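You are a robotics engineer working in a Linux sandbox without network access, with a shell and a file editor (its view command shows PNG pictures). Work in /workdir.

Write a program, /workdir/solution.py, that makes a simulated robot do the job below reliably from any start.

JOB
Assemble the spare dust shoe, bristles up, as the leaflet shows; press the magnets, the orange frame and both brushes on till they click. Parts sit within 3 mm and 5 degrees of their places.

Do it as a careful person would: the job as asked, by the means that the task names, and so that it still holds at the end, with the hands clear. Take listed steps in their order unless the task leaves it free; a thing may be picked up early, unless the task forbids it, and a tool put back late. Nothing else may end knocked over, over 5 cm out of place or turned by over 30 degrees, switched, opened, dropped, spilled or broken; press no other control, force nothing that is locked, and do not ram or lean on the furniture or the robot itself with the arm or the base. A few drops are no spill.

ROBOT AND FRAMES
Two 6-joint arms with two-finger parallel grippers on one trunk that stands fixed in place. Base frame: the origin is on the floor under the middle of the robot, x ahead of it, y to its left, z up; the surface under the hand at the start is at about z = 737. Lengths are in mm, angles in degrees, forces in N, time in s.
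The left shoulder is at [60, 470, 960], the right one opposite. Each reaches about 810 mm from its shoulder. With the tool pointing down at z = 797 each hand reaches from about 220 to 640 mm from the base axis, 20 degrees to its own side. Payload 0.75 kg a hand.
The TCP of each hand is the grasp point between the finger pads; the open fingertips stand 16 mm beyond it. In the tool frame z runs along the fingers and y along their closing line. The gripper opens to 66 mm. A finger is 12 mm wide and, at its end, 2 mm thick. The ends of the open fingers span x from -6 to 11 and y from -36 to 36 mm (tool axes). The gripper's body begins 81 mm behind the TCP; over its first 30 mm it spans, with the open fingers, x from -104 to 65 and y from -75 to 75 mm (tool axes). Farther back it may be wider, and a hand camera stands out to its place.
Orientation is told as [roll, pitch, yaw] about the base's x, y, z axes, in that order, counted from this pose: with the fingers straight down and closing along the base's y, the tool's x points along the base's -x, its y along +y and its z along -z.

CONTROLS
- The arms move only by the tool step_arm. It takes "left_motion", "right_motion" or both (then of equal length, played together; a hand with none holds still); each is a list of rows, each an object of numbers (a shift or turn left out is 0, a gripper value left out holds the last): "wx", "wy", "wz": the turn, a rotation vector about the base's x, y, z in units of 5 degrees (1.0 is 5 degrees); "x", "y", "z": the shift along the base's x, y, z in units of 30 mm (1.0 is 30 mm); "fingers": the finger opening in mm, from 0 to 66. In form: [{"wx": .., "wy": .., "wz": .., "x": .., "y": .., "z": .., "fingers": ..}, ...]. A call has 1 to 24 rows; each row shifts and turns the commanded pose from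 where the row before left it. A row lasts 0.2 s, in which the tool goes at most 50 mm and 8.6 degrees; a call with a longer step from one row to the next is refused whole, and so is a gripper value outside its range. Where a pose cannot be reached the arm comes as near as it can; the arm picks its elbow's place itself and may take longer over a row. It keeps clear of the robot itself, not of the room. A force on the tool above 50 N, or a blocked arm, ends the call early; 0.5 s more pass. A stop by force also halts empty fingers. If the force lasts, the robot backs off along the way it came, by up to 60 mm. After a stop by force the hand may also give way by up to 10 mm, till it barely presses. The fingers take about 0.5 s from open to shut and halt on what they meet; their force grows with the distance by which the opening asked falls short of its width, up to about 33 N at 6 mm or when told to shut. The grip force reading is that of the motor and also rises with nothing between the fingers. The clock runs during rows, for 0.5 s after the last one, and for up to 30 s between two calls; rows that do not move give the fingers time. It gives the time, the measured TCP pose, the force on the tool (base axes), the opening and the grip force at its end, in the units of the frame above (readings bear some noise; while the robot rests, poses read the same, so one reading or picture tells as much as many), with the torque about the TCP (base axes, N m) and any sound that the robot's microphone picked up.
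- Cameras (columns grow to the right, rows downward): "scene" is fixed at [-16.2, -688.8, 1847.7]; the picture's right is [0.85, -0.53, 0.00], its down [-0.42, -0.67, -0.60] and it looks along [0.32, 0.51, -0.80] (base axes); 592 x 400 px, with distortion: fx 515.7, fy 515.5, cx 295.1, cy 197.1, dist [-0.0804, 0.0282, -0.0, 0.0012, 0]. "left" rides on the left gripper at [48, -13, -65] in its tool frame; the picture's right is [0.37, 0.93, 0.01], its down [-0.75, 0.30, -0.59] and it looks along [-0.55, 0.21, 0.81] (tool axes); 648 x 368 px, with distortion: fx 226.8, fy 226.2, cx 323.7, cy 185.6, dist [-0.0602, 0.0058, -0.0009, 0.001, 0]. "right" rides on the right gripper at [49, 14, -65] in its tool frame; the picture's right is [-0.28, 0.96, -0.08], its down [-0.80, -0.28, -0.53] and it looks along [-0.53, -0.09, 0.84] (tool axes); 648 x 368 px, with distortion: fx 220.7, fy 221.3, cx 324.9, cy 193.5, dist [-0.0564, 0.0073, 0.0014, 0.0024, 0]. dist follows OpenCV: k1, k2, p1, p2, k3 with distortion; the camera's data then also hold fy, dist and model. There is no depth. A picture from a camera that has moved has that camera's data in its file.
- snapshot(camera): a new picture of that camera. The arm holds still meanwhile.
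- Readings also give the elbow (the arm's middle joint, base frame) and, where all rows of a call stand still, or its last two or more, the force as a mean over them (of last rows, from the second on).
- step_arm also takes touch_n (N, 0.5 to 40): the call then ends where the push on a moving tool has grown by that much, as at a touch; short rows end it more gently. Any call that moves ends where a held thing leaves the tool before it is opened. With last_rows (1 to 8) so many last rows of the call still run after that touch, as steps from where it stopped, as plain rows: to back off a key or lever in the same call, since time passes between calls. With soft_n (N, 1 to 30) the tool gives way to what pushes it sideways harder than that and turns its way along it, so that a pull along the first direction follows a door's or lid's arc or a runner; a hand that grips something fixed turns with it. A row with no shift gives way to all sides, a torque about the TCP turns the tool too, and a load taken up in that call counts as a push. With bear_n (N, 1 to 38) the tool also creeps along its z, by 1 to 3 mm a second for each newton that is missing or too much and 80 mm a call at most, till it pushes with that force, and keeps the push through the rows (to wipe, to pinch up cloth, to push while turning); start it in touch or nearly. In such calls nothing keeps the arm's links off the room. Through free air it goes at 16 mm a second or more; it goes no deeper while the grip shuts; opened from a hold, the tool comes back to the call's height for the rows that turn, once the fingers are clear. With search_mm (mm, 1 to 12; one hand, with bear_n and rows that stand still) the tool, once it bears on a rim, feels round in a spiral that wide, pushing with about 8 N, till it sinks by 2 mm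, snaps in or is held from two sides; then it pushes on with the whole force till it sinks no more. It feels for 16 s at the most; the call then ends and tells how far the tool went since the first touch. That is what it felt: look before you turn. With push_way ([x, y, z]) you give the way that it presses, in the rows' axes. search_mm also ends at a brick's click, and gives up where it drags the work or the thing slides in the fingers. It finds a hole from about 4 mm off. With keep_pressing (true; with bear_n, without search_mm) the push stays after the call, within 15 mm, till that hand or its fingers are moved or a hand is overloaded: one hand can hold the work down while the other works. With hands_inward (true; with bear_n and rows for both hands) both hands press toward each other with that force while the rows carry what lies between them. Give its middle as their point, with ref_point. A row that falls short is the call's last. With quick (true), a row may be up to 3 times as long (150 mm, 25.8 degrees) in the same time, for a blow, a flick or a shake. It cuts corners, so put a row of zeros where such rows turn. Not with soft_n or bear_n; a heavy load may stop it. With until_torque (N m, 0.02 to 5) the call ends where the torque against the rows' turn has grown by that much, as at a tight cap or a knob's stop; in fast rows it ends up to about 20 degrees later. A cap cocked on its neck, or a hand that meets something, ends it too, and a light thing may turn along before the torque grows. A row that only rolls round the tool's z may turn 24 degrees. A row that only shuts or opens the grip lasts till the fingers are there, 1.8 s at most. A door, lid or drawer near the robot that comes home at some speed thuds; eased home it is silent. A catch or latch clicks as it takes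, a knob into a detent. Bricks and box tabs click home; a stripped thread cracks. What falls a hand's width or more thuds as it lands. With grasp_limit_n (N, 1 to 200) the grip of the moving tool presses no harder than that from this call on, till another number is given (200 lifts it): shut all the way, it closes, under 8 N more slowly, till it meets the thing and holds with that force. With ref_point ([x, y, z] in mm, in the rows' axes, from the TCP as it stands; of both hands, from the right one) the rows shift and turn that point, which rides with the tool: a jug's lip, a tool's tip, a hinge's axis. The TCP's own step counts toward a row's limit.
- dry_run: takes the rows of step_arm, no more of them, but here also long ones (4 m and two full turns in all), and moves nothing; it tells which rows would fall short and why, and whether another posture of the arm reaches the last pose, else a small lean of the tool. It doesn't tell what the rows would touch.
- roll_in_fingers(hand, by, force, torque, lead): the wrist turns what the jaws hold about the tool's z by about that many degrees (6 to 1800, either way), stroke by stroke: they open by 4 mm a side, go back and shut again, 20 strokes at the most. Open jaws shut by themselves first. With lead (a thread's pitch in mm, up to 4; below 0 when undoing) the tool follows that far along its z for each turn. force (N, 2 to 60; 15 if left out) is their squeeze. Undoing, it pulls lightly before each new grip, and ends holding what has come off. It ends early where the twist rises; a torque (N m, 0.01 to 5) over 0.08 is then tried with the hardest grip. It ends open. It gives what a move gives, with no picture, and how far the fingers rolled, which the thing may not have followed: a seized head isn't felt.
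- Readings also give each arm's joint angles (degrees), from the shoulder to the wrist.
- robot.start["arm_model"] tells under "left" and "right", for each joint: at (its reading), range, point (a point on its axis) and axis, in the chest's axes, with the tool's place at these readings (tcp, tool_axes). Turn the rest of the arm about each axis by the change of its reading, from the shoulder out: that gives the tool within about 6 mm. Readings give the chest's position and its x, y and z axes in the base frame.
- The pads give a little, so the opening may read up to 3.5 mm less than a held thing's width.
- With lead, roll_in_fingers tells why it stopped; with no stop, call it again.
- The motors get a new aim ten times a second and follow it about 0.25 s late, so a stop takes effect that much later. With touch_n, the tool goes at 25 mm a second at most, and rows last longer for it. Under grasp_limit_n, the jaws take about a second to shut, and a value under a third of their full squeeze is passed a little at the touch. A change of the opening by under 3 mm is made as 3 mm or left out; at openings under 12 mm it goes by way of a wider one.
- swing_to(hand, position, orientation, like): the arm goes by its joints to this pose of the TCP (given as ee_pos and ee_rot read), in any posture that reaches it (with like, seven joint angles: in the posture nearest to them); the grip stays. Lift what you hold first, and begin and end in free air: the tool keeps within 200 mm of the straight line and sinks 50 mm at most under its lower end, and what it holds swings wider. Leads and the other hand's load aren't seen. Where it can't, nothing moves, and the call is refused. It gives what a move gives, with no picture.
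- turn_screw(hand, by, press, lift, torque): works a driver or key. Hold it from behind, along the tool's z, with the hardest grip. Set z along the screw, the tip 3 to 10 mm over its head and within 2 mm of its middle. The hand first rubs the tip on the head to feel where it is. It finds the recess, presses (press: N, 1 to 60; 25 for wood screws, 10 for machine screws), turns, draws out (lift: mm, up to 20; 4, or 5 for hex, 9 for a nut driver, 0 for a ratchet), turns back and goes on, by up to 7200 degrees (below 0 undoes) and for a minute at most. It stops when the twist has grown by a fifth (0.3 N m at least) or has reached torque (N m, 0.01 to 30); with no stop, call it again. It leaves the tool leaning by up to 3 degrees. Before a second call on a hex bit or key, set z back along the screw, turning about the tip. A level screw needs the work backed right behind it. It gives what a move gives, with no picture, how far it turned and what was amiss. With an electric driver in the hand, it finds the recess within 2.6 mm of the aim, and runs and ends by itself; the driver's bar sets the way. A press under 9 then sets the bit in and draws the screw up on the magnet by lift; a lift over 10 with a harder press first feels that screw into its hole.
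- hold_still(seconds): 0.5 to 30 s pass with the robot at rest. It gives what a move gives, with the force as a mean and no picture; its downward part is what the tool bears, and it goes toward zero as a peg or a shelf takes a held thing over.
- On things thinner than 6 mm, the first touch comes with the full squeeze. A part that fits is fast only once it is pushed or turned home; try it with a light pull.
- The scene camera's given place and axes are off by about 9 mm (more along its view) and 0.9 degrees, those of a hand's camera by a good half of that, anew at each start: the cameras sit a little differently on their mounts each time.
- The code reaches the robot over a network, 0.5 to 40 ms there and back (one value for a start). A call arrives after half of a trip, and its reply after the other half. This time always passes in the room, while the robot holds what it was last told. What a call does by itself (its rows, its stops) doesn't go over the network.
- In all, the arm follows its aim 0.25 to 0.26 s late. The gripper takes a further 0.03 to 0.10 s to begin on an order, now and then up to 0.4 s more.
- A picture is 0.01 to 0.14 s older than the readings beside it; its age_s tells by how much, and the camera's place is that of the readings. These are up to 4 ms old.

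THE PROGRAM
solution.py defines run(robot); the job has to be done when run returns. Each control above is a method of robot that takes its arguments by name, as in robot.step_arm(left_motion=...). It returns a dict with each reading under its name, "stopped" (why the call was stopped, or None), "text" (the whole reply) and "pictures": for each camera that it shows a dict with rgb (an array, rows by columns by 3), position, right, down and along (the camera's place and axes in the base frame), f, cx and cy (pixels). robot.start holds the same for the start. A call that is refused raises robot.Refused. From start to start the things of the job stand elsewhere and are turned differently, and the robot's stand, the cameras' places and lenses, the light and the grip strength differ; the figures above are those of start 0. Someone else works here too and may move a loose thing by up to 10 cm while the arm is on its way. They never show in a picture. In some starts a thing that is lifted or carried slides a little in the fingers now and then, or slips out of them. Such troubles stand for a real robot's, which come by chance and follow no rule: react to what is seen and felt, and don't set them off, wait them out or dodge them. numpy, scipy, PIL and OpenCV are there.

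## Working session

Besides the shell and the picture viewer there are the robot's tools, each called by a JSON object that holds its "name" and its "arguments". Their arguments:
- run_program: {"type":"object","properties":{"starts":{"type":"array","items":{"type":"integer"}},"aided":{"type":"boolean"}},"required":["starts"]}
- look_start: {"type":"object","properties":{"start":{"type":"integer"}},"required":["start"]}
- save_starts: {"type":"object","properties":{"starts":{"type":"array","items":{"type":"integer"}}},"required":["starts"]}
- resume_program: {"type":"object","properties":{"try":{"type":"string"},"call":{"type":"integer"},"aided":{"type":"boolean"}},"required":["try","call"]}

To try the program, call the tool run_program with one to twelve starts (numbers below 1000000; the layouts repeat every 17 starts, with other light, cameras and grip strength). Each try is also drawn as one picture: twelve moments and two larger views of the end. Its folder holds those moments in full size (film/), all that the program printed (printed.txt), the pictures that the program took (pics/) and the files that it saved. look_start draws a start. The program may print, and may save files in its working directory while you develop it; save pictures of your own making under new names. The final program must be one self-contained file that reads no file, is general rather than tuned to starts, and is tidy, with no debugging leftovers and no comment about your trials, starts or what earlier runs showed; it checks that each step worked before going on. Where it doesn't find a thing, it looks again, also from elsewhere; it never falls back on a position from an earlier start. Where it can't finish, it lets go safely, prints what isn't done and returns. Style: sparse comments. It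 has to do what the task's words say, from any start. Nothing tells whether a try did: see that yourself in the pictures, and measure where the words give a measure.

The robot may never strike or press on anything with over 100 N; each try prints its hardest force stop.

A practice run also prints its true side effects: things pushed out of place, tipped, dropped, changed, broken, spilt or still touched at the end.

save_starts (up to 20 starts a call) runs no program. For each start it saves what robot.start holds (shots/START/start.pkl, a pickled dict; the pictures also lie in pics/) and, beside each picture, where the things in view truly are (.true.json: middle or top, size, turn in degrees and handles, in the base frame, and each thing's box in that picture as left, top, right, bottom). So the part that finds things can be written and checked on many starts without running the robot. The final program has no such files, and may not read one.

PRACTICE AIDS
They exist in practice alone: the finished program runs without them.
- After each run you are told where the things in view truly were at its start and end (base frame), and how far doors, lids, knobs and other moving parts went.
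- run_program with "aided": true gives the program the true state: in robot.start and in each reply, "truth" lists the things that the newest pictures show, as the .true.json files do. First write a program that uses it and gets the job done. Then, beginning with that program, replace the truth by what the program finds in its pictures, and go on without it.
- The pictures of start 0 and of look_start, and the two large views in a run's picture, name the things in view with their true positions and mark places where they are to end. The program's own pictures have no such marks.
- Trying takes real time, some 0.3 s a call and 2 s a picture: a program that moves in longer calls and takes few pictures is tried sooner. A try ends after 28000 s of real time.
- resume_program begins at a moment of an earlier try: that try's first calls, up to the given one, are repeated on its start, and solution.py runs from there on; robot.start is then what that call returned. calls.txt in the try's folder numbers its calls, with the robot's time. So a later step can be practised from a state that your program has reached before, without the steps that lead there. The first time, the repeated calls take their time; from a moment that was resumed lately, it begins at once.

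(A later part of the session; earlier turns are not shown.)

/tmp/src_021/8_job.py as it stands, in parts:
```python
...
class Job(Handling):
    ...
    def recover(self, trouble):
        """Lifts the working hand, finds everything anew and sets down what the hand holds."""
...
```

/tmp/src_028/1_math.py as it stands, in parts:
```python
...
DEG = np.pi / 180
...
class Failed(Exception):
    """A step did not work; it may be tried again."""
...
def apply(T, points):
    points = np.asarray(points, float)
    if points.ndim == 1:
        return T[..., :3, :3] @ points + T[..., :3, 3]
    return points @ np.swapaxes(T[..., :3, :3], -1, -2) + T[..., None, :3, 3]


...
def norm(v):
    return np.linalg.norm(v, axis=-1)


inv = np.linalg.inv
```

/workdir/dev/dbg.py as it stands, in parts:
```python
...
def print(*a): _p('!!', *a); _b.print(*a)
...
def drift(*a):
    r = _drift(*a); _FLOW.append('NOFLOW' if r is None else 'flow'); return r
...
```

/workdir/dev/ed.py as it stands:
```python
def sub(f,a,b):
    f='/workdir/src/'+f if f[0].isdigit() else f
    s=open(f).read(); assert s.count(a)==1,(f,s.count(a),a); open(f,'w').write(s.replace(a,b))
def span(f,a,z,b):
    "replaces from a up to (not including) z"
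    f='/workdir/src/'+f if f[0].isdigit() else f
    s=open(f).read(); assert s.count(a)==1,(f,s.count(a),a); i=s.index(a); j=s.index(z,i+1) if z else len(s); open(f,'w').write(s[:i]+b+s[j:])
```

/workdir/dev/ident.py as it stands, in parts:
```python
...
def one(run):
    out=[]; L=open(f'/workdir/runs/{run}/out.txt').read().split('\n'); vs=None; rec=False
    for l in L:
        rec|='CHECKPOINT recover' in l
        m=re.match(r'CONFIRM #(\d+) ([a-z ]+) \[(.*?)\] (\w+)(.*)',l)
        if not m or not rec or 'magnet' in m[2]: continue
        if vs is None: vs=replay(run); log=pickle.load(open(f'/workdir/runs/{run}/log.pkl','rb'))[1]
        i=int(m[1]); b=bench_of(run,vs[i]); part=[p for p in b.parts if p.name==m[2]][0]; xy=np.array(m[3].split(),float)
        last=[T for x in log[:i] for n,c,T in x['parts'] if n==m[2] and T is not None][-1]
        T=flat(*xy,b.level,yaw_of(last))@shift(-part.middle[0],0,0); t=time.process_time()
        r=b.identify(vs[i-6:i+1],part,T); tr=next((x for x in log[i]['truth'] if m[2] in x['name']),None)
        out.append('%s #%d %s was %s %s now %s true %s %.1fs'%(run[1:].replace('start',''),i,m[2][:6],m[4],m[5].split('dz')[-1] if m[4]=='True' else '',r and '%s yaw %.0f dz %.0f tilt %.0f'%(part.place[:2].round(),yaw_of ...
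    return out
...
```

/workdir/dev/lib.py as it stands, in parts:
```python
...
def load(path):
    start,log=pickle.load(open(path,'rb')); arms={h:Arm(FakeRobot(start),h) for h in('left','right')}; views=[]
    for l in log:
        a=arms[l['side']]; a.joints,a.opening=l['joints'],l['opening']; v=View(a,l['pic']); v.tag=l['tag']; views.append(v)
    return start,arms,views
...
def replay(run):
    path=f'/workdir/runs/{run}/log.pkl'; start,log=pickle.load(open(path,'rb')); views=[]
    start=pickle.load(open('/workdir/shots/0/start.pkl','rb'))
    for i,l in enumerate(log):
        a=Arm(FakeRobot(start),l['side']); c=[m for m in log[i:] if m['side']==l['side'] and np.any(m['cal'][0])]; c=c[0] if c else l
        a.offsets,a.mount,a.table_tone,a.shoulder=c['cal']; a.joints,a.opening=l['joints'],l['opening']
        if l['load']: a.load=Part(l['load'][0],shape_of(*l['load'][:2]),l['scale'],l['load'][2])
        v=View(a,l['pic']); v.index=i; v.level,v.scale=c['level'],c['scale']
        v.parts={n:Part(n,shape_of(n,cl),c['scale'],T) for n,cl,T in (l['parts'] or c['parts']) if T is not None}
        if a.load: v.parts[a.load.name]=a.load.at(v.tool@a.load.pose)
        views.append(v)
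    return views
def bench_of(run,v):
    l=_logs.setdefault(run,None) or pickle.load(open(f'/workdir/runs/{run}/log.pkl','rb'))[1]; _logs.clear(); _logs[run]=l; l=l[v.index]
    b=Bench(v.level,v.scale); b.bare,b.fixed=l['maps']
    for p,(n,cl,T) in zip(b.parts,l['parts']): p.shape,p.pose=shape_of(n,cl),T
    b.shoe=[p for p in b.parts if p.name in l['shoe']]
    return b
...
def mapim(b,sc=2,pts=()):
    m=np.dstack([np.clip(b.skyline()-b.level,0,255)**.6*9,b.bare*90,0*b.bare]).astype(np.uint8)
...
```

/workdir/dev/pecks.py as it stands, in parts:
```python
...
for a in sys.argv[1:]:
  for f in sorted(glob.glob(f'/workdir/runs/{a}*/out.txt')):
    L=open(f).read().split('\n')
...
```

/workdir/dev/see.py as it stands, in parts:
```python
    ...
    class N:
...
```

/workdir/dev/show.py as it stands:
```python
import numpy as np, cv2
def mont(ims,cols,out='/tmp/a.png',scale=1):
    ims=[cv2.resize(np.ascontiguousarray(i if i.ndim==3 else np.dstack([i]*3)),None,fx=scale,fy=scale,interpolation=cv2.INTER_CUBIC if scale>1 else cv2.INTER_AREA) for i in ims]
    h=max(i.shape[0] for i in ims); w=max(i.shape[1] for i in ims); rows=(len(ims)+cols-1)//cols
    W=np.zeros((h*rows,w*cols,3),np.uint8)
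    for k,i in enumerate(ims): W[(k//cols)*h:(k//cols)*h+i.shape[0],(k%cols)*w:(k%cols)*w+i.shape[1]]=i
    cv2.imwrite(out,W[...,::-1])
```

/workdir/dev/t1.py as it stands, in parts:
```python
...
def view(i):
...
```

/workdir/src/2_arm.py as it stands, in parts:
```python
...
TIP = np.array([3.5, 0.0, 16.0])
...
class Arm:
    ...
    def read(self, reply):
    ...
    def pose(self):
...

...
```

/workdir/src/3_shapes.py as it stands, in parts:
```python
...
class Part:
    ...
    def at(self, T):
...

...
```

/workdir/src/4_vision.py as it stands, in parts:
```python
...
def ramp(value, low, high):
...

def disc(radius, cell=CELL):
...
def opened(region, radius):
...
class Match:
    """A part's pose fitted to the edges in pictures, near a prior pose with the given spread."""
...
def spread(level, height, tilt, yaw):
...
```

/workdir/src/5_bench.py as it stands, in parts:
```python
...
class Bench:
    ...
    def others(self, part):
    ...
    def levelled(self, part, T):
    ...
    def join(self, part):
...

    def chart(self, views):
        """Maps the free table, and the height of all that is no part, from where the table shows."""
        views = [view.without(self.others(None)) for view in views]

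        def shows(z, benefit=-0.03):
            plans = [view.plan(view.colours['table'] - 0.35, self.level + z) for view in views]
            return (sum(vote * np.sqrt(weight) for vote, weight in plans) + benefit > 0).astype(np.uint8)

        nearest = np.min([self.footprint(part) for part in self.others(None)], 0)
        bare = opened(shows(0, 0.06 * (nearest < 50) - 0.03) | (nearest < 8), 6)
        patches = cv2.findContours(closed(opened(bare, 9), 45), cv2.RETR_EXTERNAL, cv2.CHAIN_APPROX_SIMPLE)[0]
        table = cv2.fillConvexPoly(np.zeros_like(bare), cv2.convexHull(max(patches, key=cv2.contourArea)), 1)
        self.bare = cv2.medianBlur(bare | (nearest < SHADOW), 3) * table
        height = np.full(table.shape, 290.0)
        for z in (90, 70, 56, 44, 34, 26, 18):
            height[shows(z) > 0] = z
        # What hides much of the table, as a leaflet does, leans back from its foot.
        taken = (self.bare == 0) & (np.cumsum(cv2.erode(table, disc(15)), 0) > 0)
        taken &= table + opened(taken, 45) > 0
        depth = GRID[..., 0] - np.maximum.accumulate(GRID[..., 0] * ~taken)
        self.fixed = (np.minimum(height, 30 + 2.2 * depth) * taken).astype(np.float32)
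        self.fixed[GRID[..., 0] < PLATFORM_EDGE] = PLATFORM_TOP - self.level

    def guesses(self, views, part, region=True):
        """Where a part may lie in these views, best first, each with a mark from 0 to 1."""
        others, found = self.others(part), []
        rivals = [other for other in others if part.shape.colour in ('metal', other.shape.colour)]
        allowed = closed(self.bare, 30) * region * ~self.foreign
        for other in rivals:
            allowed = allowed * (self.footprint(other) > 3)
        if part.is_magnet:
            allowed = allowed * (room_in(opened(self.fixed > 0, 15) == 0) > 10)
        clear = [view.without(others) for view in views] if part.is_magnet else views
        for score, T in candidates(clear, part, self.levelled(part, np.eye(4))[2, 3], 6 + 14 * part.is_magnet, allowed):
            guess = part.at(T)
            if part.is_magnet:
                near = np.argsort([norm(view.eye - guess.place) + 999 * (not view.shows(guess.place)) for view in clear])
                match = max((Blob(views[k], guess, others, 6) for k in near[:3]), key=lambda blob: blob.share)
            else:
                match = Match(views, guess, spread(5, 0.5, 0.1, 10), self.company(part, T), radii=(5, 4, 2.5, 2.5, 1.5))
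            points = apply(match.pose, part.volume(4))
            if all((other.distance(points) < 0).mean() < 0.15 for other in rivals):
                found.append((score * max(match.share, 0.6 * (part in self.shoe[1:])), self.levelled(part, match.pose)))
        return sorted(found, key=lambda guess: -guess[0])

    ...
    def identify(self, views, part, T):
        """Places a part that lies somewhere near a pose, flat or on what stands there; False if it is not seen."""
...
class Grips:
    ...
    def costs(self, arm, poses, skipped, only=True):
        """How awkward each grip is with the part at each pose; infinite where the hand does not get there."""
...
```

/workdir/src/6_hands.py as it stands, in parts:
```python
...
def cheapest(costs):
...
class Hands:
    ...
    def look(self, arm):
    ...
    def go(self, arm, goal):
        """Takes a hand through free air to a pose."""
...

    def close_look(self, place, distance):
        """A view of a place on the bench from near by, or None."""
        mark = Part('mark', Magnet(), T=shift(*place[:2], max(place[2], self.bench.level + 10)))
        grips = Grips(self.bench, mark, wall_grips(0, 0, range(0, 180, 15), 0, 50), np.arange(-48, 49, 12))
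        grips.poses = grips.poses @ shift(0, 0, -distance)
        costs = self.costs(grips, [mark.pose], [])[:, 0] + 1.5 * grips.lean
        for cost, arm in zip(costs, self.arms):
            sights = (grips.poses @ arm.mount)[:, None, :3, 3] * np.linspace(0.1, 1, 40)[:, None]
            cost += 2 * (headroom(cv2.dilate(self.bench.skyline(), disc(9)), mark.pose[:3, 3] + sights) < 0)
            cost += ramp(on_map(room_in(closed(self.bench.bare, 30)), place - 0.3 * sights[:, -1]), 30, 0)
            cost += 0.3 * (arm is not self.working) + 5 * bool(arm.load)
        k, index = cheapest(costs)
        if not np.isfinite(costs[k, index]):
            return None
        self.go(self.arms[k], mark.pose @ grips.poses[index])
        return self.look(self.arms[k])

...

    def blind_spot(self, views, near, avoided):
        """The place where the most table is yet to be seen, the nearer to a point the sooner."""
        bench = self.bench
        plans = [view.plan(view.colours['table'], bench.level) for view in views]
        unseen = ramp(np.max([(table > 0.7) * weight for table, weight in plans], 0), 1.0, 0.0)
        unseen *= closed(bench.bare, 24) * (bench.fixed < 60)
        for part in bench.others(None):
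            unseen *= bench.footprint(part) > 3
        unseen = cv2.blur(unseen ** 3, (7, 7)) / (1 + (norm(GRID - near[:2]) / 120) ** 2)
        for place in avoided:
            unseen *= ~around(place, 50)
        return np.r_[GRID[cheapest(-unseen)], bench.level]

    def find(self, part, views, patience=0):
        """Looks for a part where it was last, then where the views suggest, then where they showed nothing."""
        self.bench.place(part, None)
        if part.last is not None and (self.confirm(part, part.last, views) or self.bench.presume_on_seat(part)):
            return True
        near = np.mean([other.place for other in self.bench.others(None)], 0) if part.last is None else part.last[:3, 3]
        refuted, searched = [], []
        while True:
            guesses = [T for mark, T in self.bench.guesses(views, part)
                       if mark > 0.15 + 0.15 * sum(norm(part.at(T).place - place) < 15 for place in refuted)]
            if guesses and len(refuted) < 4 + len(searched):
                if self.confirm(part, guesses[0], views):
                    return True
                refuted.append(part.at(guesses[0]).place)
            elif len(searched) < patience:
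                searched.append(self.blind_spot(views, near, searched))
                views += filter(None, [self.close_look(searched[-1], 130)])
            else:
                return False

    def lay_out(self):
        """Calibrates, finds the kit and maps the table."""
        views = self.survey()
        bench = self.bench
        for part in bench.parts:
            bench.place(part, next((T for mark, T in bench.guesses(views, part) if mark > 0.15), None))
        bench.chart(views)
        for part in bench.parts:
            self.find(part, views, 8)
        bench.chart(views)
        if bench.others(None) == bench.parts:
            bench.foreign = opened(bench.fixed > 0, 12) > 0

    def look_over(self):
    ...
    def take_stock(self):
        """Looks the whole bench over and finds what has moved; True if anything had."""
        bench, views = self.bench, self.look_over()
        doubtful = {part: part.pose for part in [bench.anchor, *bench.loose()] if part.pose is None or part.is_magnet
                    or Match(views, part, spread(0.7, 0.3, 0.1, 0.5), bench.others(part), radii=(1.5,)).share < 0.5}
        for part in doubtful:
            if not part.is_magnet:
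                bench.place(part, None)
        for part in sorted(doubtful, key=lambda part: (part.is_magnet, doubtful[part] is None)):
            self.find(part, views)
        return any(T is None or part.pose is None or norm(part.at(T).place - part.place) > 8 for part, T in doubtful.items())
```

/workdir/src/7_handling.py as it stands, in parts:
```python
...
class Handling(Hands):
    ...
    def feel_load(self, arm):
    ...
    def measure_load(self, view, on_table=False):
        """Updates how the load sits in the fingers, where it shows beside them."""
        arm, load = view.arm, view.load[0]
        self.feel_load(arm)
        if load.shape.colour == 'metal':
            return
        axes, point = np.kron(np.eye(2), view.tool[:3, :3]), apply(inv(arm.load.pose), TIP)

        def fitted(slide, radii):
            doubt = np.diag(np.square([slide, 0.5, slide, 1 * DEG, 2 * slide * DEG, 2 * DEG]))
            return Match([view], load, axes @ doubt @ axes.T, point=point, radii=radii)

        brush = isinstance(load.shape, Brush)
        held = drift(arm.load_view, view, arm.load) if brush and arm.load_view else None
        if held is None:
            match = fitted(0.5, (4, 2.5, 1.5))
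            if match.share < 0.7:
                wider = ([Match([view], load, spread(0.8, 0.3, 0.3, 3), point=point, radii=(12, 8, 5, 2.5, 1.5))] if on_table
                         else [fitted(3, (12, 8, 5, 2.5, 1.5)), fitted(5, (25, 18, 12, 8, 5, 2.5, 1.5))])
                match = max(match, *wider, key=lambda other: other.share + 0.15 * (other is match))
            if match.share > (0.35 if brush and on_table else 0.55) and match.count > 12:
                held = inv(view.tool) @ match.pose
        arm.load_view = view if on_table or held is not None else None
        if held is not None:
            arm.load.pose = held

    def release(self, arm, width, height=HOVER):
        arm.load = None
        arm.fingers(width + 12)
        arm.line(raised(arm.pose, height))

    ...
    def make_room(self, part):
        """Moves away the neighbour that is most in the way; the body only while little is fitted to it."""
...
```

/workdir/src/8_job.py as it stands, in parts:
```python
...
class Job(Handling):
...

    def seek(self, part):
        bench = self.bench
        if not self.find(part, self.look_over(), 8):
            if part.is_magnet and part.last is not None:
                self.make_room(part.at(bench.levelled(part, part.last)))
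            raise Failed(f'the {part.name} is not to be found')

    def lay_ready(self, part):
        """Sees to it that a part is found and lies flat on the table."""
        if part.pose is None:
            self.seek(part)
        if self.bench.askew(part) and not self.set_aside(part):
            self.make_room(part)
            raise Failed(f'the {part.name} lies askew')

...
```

View /tmp/a.png

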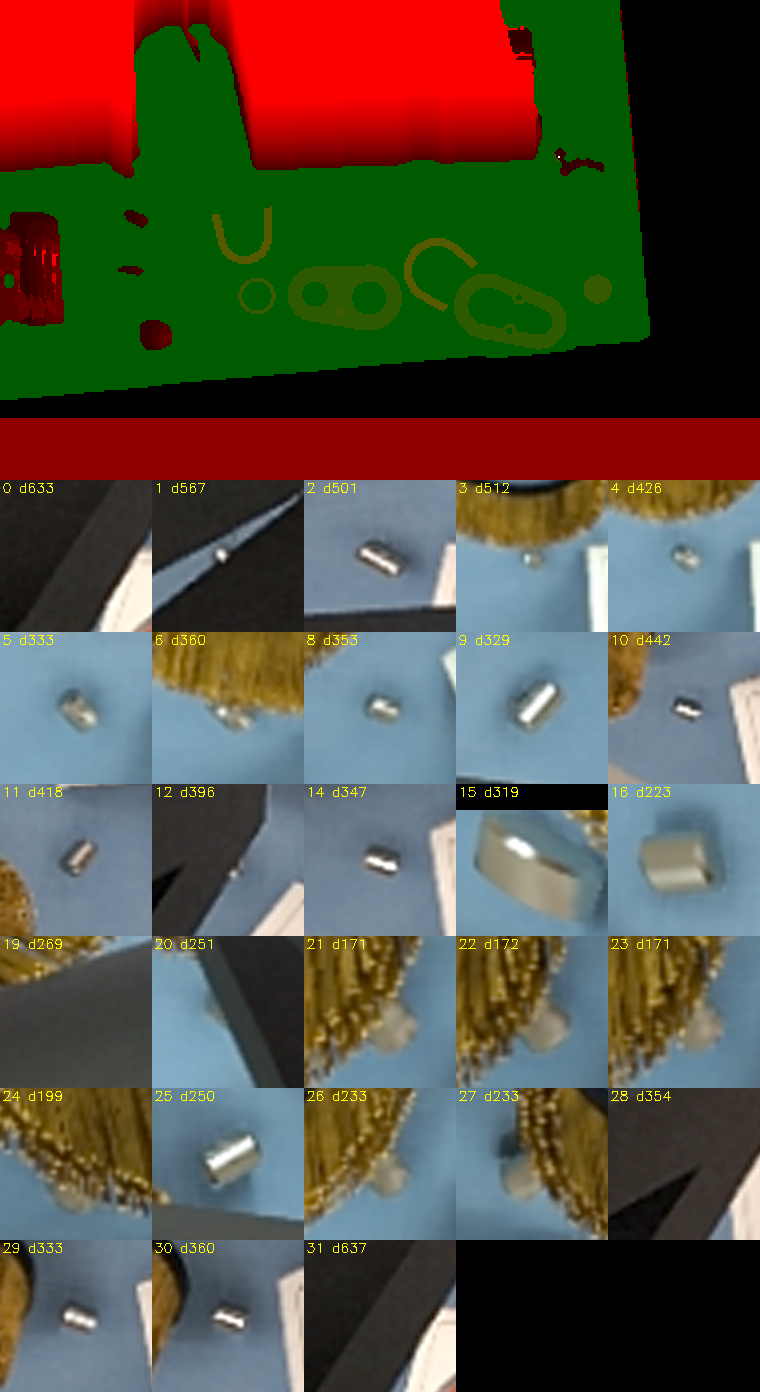

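```bash
cd /workdir/dev && python3 - <<'P'
from ed import *
sub('5_bench.py','    def chart(self, views):','    def chart(self, views, likely_bare=False):')
sub('5_bench.py','0.06 * (nearest < 50) - 0.03','0.06 * ((nearest < 50) | likely_bare) - 0.03')
sub('5_bench.py','''    def guesses(self''','''    def revise(self, views):
        """Takes off the map what has gone; with all parts found, whatever else stands there is foreign."""
        bare, fixed, complete = self.bare, self.fixed, self.others(None) == self.parts
        self.chart(views, bare)
        come = opened(self.fixed * cv2.erode(bare, disc(12)) * complete > 0, 6) > 0
        self.fixed = np.where(come, self.fixed, fixed * (self.bare == 0))
        self.bare = (self.bare | bare) * ~come
        self.foreign = (opened(self.fixed > 0, 12) > 0) & (self.foreign | complete)

    def guesses(self''')
sub('6_hands.py','''        if bench.others(None) == bench.parts:
            bench.foreign = opened(bench.fixed > 0, 12) > 0
''','''        bench.revise(views)
''')
sub('6_hands.py','''            self.find(part, views)
        return any''','''            self.find(part, views)
        bench.revise(views)
        return any''')
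span('6_hands.py','    def close_look','        mark = Part','''    def close_look(self, place, distance, views):
        """Adds to the views one of a place from near by and from a new side; False if no hand gets there."""
''')
span('6_hands.py','''            cost += 0.3 * (arm is not self.working)''','    def blind_spot','''            cost += sum(ramp(norm(mark.pose[:3, 3] + sights[:, -1] - view.eye), 90, 30) for view in views)
            cost += 0.3 * (arm is not self.working) + 5 * bool(arm.load)
        k, index = cheapest(costs)
        if not np.isfinite(costs[k, index]):
            return False
        self.go(self.arms[k], mark.pose @ grips.poses[index])
        views.append(self.look(self.arms[k]))
        return True

    def confirm(self, part, T, views):
        """Looks closely whether a part lies near a pose; if so, it is placed there."""
        place, distance = part.at(self.bench.levelled(part, T)).place, 110 if part.shape.symmetry == 1 else 70
        return self.close_look(place, distance, views) and self.bench.identify(views, part, T)

''')
sub('6_hands.py',"views += filter(None, [self.close_look(searched[-1], 130)])","self.close_look(searched[-1], 130, views)")
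span('8_job.py','    def seek(self','    def lay_ready','''    def seek(self, part):
        views = self.look_over()
        if not self.find(part, views, 8):
            if part.is_magnet and part.last is not None:
                self.make_room(part.at(self.bench.levelled(part, part.last)))
            raise Failed(f'the {part.name} is not to be found')
        self.bench.revise(views)

''')
P
cat > rev.py <<'P'
from lib import *
import re,os
ims=[]
for run in sys.argv[1:]:
  for d in sorted(glob.glob(f'/workdir/runs/{run}*')):
    run=os.path.basename(d); cps=sorted(int(re.search(r'cp_(\d+)',f)[1]) for f in glob.glob(d+'/cp_*recover.z'))[:2]
    if not cps or not os.path.exists(d+'/log.pkl'): continue
    V=replay(run); log=pickle.load(open(d+'/log.pkl','rb'))[1]; out=open(d+'/out.txt').read()
    for c in cps:
        i=next(k for k,l in enumerate(log) if l['call']>c)
        seg=out.split('CHECKPOINT recover %d'%c)[1].split('\nPICK')[0].split('\nPRESS')[0].split('\n!!')[0]; j=max([int(x) for x in re.findall(r'CONFIRM #(\d+)',seg)]+[i+5])+1
        if j>=len(V): continue
        b=bench_of(run,V[j])
        for p in b.parts: p.last=p.pose
        f0=b.fixed.copy(); b.revise(V[i:j]); m=mapim(b,1); add=((b.fixed>0)&(f0==0))[::-1,::-1]; gone=((b.fixed==0)&(f0>0))[::-1,::-1]
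        m[add]=255; m[gone]=(0,150,255); cv2.putText(m,run[1:4]+run[9:]+' %d'%c,(2,235),0,.45,(255,255,0),1); ims.append(m); print(run,c,add.sum(),gone.sum(),b.fixed[add[::-1,::-1]].max(initial=0))
ims+=[0*ims[0]]*(-len(ims)%4)
cv2.imwrite('/tmp/a.png',np.vstack([np.hstack(ims[i:i+4]) for i in range(0,len(ims),4)])[...,::-1])
P
python3 rev.py 032 028_start3 028_start4
```

```text
032_start16 180 209 732 290.0
032_start16 308 129 734 290.0
032_start4 130 0 1354 0.0
032_start44 88 0 2439 0.0
032_start47 436 0 301 0.0
032_start49 417 0 350 0.0
032_start50 86 0 549 0.0
032_start50 205 0 527 0.0
028_start34 96 0 242 0.0
028_start34 447 0 290 0.0
028_start35 202 0 645 0.0
028_start39 290 0 1125 0.0
028_start39 338 0 950 0.0
028_start41 350 0 732 0.0
028_start43 125 0 482 0.0
028_start45 147 0 750 0.0
028_start47 94 0 308 0.0
028_start47 174 0 290 0.0
```

View /tmp/a.png

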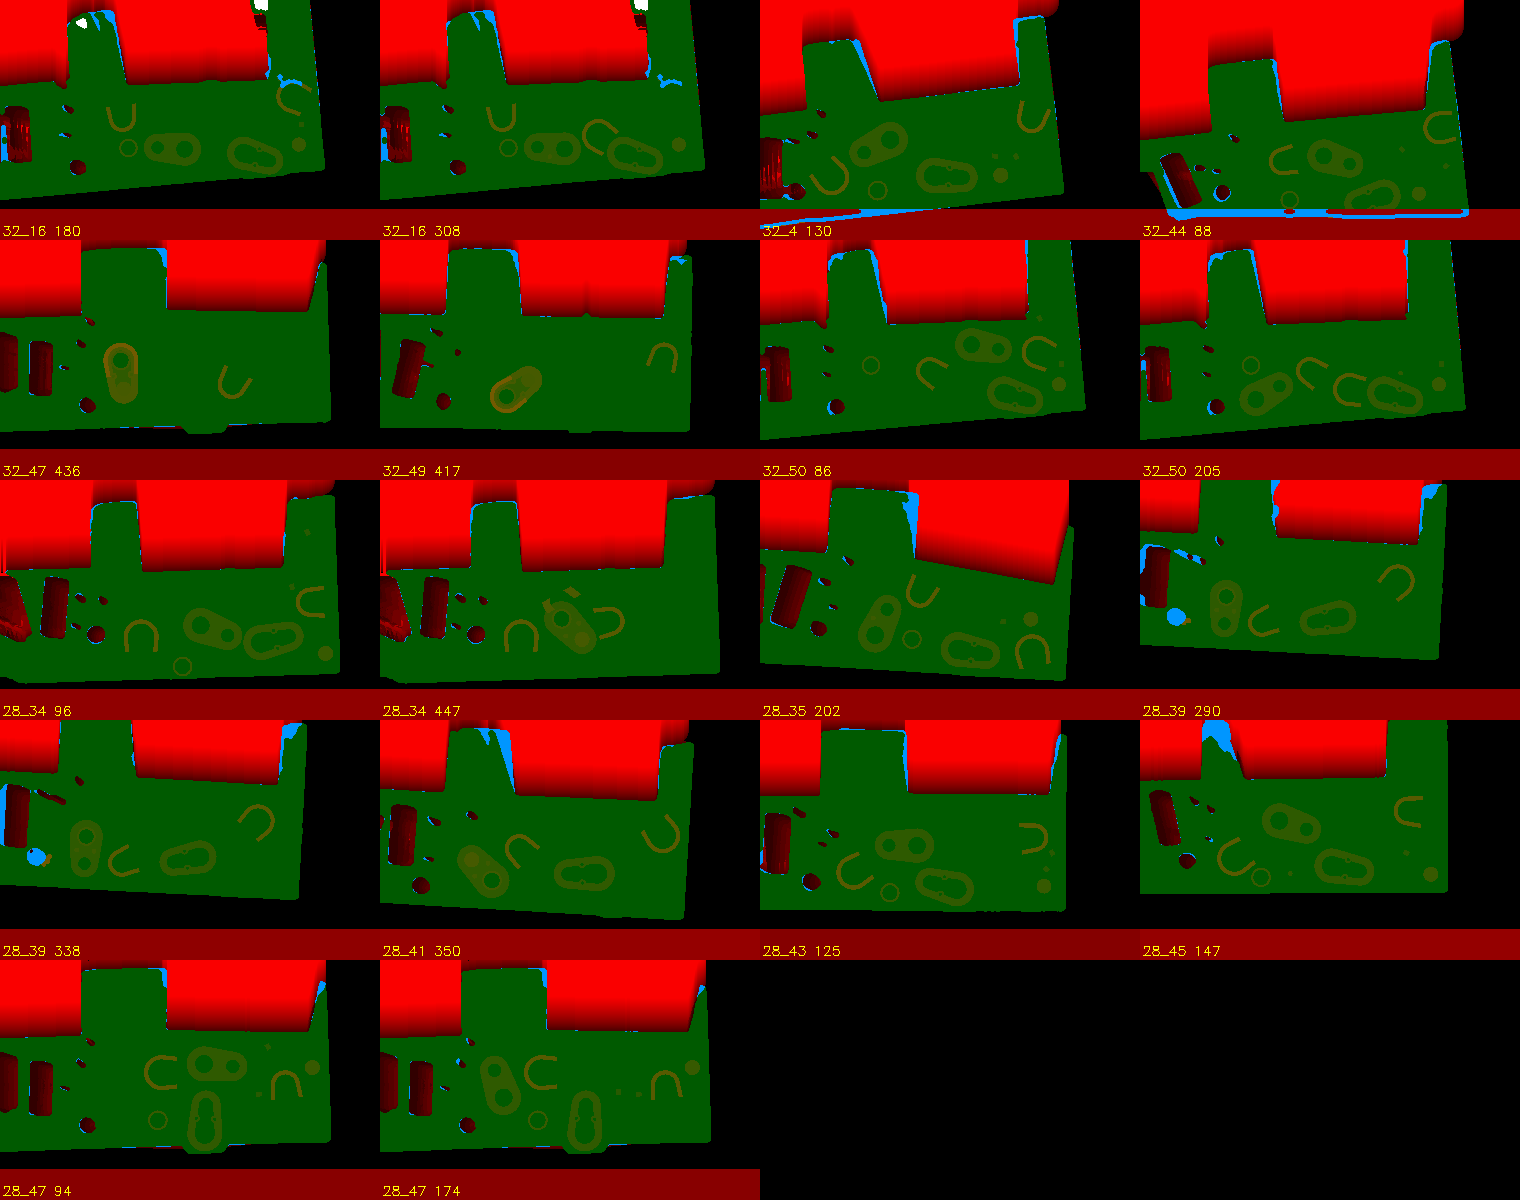

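```bash
cd /workdir/dev && python3 - <<'P'
from ed import *
sub('5_bench.py','''        self.fixed = np.where(come, self.fixed, fixed * (self.bare == 0))
        self.bare = (self.bare | bare) * ~come
        self.foreign = (opened(self.fixed > 0, 12) > 0) & (self.foreign | complete)
''','''        gone = (self.bare > 0) & (self.fixed == 0)
        self.fixed, self.bare = np.where(come, self.fixed, fixed * ~gone), (self.bare | bare) * ~come
        self.foreign = (opened(self.fixed * (1 - self.bare) > 0, 12) > 0) & (self.foreign | complete)
''')
P
cd ..; sed -n '/CHECKPOINT wide/,/recover 417/p' runs/032_start49/out.txt | cut -c1-130; cd dev; rm /tmp/a.png; python3 see.py 032_start49 2 1 0 75 76:wide 77:wide 78:wide 2>&1 | tail -2; cp /tmp/a.png /tmp/b.png; python3 see.py 032_start47 1 1 0 80
```

```text
CHECKPOINT wide brush 385 
PICK wide brush left at [511. 356.] grip [-43.  11.   1.] lean 0 call 385
   track #73 wide brush  [-0.68  0.18 -0.14] share 0.86 n 87 
   track #74 wide brush  [-0.51  0.04  0.47] share 0.81 n 69 
   settle x1 [-0.39  0.72  0.12 -0.05 -0.04  0.18]
   held #75 [ 0.75  0.32  0.11 -1.06 -0.18 -0.28]
   width 9.4 closed 8.8 lifted 8.6
INSERT wide brush call 397
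   held #76 [-0.02 -0.14  0.08  0.18  0.13 -0.27] flow
   track #76 frame  [-0.82  0.39  0.62] share 0.76 n 125 
   held #77 [ 0.    0.02 -0.07 -0.01  0.   -0.07] flow
   track #77 frame  [ 0.35 -0.24 -0.07] share 0.80 n 80 
   settle x2 [ 0.72 -0.17  0.44 -0.04  0.11  0.11]
   peck [ 0.1  -1.11 -3.12 -0.17 -0.35 -0.36] F 6
   bear 8 [ 0.35 -1.16 -9.49 -0.18 -0.38 -0.33] F 9 open 8.6
PRESS wide brush -7 call 412
   track #78 frame  [-0.68  0.59 -0.05] share 0.81 n 112 
   HEIGHT -inf
!! Trying again: the wide brush is not home.
CHECKPOINT recover 417 
```

View /tmp/b.png

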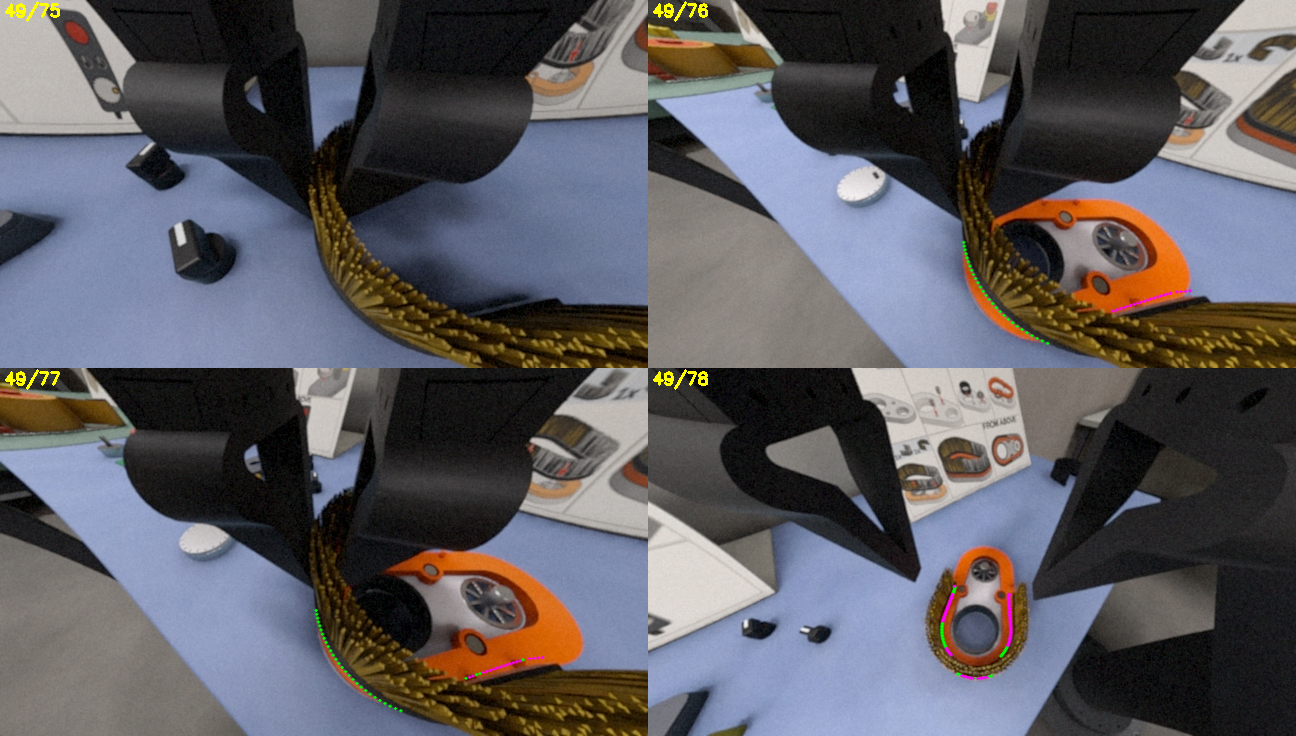

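```bash
cd /workdir/dev && cat > held2.py <<'P'
from lib import *
import re,os
for pre in sys.argv[1:]:
  for d in sorted(glob.glob(f'/workdir/runs/{pre}*')):
    if not os.path.exists(d+'/log.pkl'): continue
    run=os.path.basename(d); out=open(d+'/out.txt').read(); V=None
    for m in re.finditer(r'INSERT (wide|narrow).*?\n((?:   .*\n)*)((?:PRESS.*\n(?:   .*\n)*)*)(.*)',out):
        ids=[int(x) for x in re.findall(r'held #(\d+)',m[2])][:2]
        if len(ids)<2: continue
        V=V or replay(run); res=[]
        for i in ids:
            v=V[i]; L=V[ids[1]].arm.load; load=L.at(v.tool@L.pose); axes,point=np.kron(np.eye(2),v.tool[:3,:3]),apply(inv(L.pose),TIP)
            def fitted(s,radii): return Match([v],load,axes@np.diag(np.square(s))@axes.T,point=point,radii=radii)
            t=fitted([.2,.2,.2,.3*DEG,.3*DEG,.3*DEG],(2.5,1.5))
            w=fitted([.7,.5,.7,1*DEG,1.5*DEG,2*DEG],(14,10,7,4,2.5,1.5))
            h=load.shape.holes*load.scale; dd=(apply(w.pose,h)-apply(load.pose,h)).mean(0)@v.tool[:3,:3]
            res.append('%.2f %.2f n%d %s'%(t.share,w.share,w.count,dd.round(1)))
        print(run[1:4]+run[9:],m[1][0],'pecks',m[2].count('peck'),'OK ' if not m[4].startswith('!! Tr') else 'BAD',' | '.join(res))
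P
python3 held2.py 027 028 032
```

```text
27_12 w pecks 1 OK  0.43 0.66 n70 [ 0.5  0.6 -0.9] | 0.40 0.64 n70 [ 0.5  0.6 -1. ]
27_12 n pecks 1 OK  0.86 0.46 n12 [-0.4  0.9 -0.1] | 0.97 0.46 n12 [-0.4  0.7 -0.4]
27_19 w pecks 1 OK  0.87 0.94 n48 [-0.1  0.1  0. ] | 0.94 0.92 n48 [-0.2  0.2 -0.2]
27_19 n pecks 1 OK  0.79 0.91 n21 [-0.2  0.6 -0.2] | 0.79 0.91 n21 [-0.2  0.6 -0.2]
27_2 w pecks 1 OK  0.30 0.28 n11 [-0.4 -0.2 -0.2] | 0.33 0.29 n12 [-0.3 -0.3 -0.3]
27_2 n pecks 1 OK  0.75 0.86 n18 [-0.1  0.4 -0.8] | 0.75 0.86 n18 [-0.1  0.4 -0.8]
27_23 w pecks 1 OK  0.81 0.83 n30 [-0.5  0.2 -0. ] | 0.95 1.00 n36 [-0.2  0.1 -0.6]
27_23 n pecks 1 OK  0.94 0.94 n49 [ 0.1  0.  -0.2] | 0.88 0.82 n23 [ 0.  -0.   0.2]
27_29 w pecks 1 OK  0.71 0.71 n60 [-0.  -0.3  0.2] | 0.71 0.71 n60 [-0.1 -0.2  0.2]
27_29 n pecks 1 OK  0.81 0.80 n89 [ 0.3 -0.1  0.1] | 0.81 0.80 n89 [ 0.3 -0.   0.2]
27_32 w pecks 1 OK  0.79 0.74 n28 [-0.4  0.1 -0.2] | 0.87 0.89 n34 [-0.2  0.2  0.3]
27_32 n pecks 2 OK  0.93 0.91 n53 [-0.2  0.1 -0.3] | 0.91 0.95 n55 [-0.3  0.  -0.2]
27_33 w pecks 1 OK  0.62 0.85 n34 [0.4 0.1 0.4] | 0.67 0.87 n34 [0.4 0.1 0.3]
27_33 n pecks 1 OK  0.89 0.71 n39 [ 0.6 -0.3 -0.2] | 0.82 0.80 n45 [ 0.1 -0.2 -0.4]
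27_4 w pecks 1 OK  0.97 0.97 n92 [0.4 0.1 0.8] | 0.91 0.93 n88 [0.3 0.2 0.9]
27_4 n pecks 5 BAD 0.35 0.36 n37 [-0.2  0.2  0. ] | 0.28 0.35 n33 [-2.1  0.9  1. ]
27_6 w pecks 1 OK  1.00 1.00 n38 [-0.2  0.1 -0.4] | 1.00 1.00 n37 [ 0.  -0.  -0.4]
27_6 n pecks 1 OK  0.71 0.24 n24 [-0.2 -1.4  0.4] | 0.68 0.44 n45 [ 0.5 -1.9 -0.3]
28_34 w pecks 1 OK  0.76 0.93 n52 [-0.6  1.1  1.2] | 0.58 0.86 n43 [ 0.2  0.8 -0.4]
28_34 n pecks 1 OK  0.87 0.81 n71 [-0.6  0.9 -2.5] | 0.80 0.76 n65 [-0.6  0.8 -2.3]
28_35 w pecks 1 OK  0.99 0.71 n72 [-0.7  0.8  3.9] | 0.94 0.95 n89 [ 0.1  0.3 -0.2]
28_35 n pecks 1 OK  0.58 0.65 n53 [ 0.9  0.2 -0.5] | 0.58 0.51 n49 [1.1 0.7 4.4]
28_37 w pecks 1 OK  0.89 0.90 n99 [ 0.2 -0.1 -0. ] | 0.95 0.95 n105 [ 0.3 -0.1 -0.1]
28_37 n pecks 1 OK  0.88 0.65 n22 [-1.7  1.5  1.2] | 0.84 1.00 n23 [-0.   0.2 -0.4]
28_41 w pecks 1 OK  0.95 0.94 n90 [-0.  -0.1 -0.3] | 0.96 0.97 n93 [-0.2 -0.1 -0.2]
28_41 n pecks 1 OK  0.80 0.80 n80 [ 0.1 -0.  -0.4] | 0.79 0.80 n80 [ 0.2 -0.1 -0.7]
28_42 w pecks 1 OK  1.00 1.00 n52 [-0.   0.1 -0.5] | 0.92 0.94 n46 [-0.1 -0.1 -0.2]
28_42 n pecks 1 OK  0.89 0.88 n22 [-1.1  0.8 -0. ] | 0.89 0.76 n28 [-0.6  0.5 -0.1]
28_43 w pecks 1 OK  0.76 0.70 n71 [-0.1  0.1 -0.2] | 0.78 0.61 n62 [-0.2  0.1 -1.4]
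28_43 n pecks 2 OK  0.82 0.86 n43 [ 0.1  0.2 -1.2] | 0.80 0.84 n42 [ 0.   0.2 -1.2]
28_45 w pecks 1 OK  0.92 0.88 n69 [-1.3  0.6  2. ] | 0.90 0.92 n55 [ 0.  -0.2  0.1]
28_45 n pecks 1 OK  0.89 0.83 n25 [-0.2 -0.1  0.3] | 0.85 0.67 n20 [-0.  -0.2  0.2]
28_47 w pecks 1 BAD 0.99 0.99 n83 [0. 0. 0.] | 0.98 0.98 n81 [-0.1 -0.1  0.1]
28_47 w pecks 4 BAD 0.55 0.98 n64 [-1.5  1.4 -0.2] | 0.55 1.00 n64 [-1.5  1.4 -0. ]
32_39 w pecks 2 OK  0.86 0.44 n11 [-0.8 -0.   0.6] | 0.86 0.86 n24 [-0.6 -0.3 -1.4]
32_39 n pecks 2 OK  0.83 0.82 n32 [-0.2  0.1 -0.4] | 0.93 0.73 n30 [-0.5  0.2 -0.1]
32_4 w pecks 3 OK  0.53 0.60 n78 [ 0.1  0.  -0.2] | 0.53 0.60 n78 [-0.   0.  -0.2]
32_4 n pecks 1 OK  0.81 0.81 n68 [ 0.5 -0.3 -0.8] | 0.79 0.80 n67 [ 0.4 -0.   0.4]
32_44 w pecks 1 OK  0.70 0.70 n53 [ 0.2  0.  -0.2] | 0.69 0.70 n53 [ 0.1 -0.1  0. ]
32_44 n pecks 1 OK  0.62 0.72 n38 [-0.1 -0.5 -0.2] | 0.63 0.81 n43 [ 0.4 -0.7  0.3]
32_47 w pecks 1 OK  0.94 0.65 n41 [-0.8  0.5  2.3] | 0.86 0.88 n44 [ 0.1 -0.1 -0.3]
32_47 n pecks 1 OK  0.65 0.57 n30 [-1.6  1.6  1.7] | 0.63 0.69 n33 [ 0.  -0.2 -0.6]
32_48 w pecks 1 OK  0.51 0.60 n57 [-1.4  0.1  0.9] | 0.55 0.65 n62 [-1.5  0.1  0.5]
32_48 n pecks 3 OK  0.71 0.71 n42 [ 0.4 -0.1 -0.2] | 0.73 0.71 n42 [ 0.4 -0.1 -0.3]
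32_49 w pecks 1 BAD 0.58 0.95 n41 [ 1.6 -0.5 -1.4] | 0.66 0.88 n37 [ 2.1 -0.8 -2.4]
32_49 w pecks 1 OK  0.84 0.94 n46 [-0.4  0.4  1. ] | 0.75 0.94 n46 [-0.4  0.3  0.8]
32_49 n pecks 1 OK  0.73 0.73 n51 [ 0.1  0.4 -0.3] | 0.73 0.73 n51 [ 0.   0.4 -0.3]
32_50 w pecks 1 OK  0.97 0.53 n40 [-0.4  0.4  5.3] | 0.90 0.90 n70 [-0.2  0.2 -0.8]
32_50 n pecks 1 OK  0.82 0.80 n45 [-0.3 -0.   0.8] | 0.70 0.69 n38 [-0.2  0.1  0.4]
```

```bash
cd /workdir/dev && python3 - <<'P'
from ed import *
span('7_handling.py','        arm, load = view.arm, view.load[0]','    def release','''        arm, brush = view.arm, isinstance(view.arm.load.shape, Brush)
        self.feel_load(arm)
        if arm.load.shape.colour == 'metal':
            return
        held = drift(arm.load_view, view, arm.load) if brush and arm.load_view else None
        load = view.load[0] if held is None else arm.load.at(view.tool @ held)
        axes, point = np.kron(np.eye(2), view.tool[:3, :3]), apply(inv(load.pose) @ view.tool, TIP)

        def fitted(slide, radii):
            doubt = np.diag(np.square([slide, 0.5, slide, 1 * DEG, 2 * slide * DEG, 2 * DEG]))
            return Match([view], load, axes @ doubt @ axes.T, point=point, radii=radii)

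        if held is None:
            match, enough, wide = fitted(0.5, (4, 2.5, 1.5)), 0.35 if brush and on_table else 0.55, (12, 8, 5, 2.5, 1.5)
            if match.share < 0.7:
                wider = ([Match([view], load, spread(0.8, 0.3, 0.3, 3), point=point, radii=wide)] if on_table
                         else [fitted(3, wide), fitted(5, (25, 18, *wide))])
                match = max(match, *wider, key=lambda other: other.share + 0.15 * (other is match))
        else:
            as_it_is = Match([view], load, spread(0.2, 0.2, 0.3, 0.3), point=point, radii=(2.5, 1.5))
            match, enough = fitted(0.7, (14, 10, 7, 4, 2.5, 1.5)), max(0.82, as_it_is.share + 0.15)
        if match.share > enough and match.count > 12:
            held = inv(view.tool) @ match.pose
        arm.load_view = view if on_table or held is not None else None
        if held is not None:
            arm.load.pose = held

''')
P
cd ..; dev/build.sh dev/dbg.py; rm -rf /tmp/src_033; cp -r src /tmp/src_033
```

```text
(no output)
```

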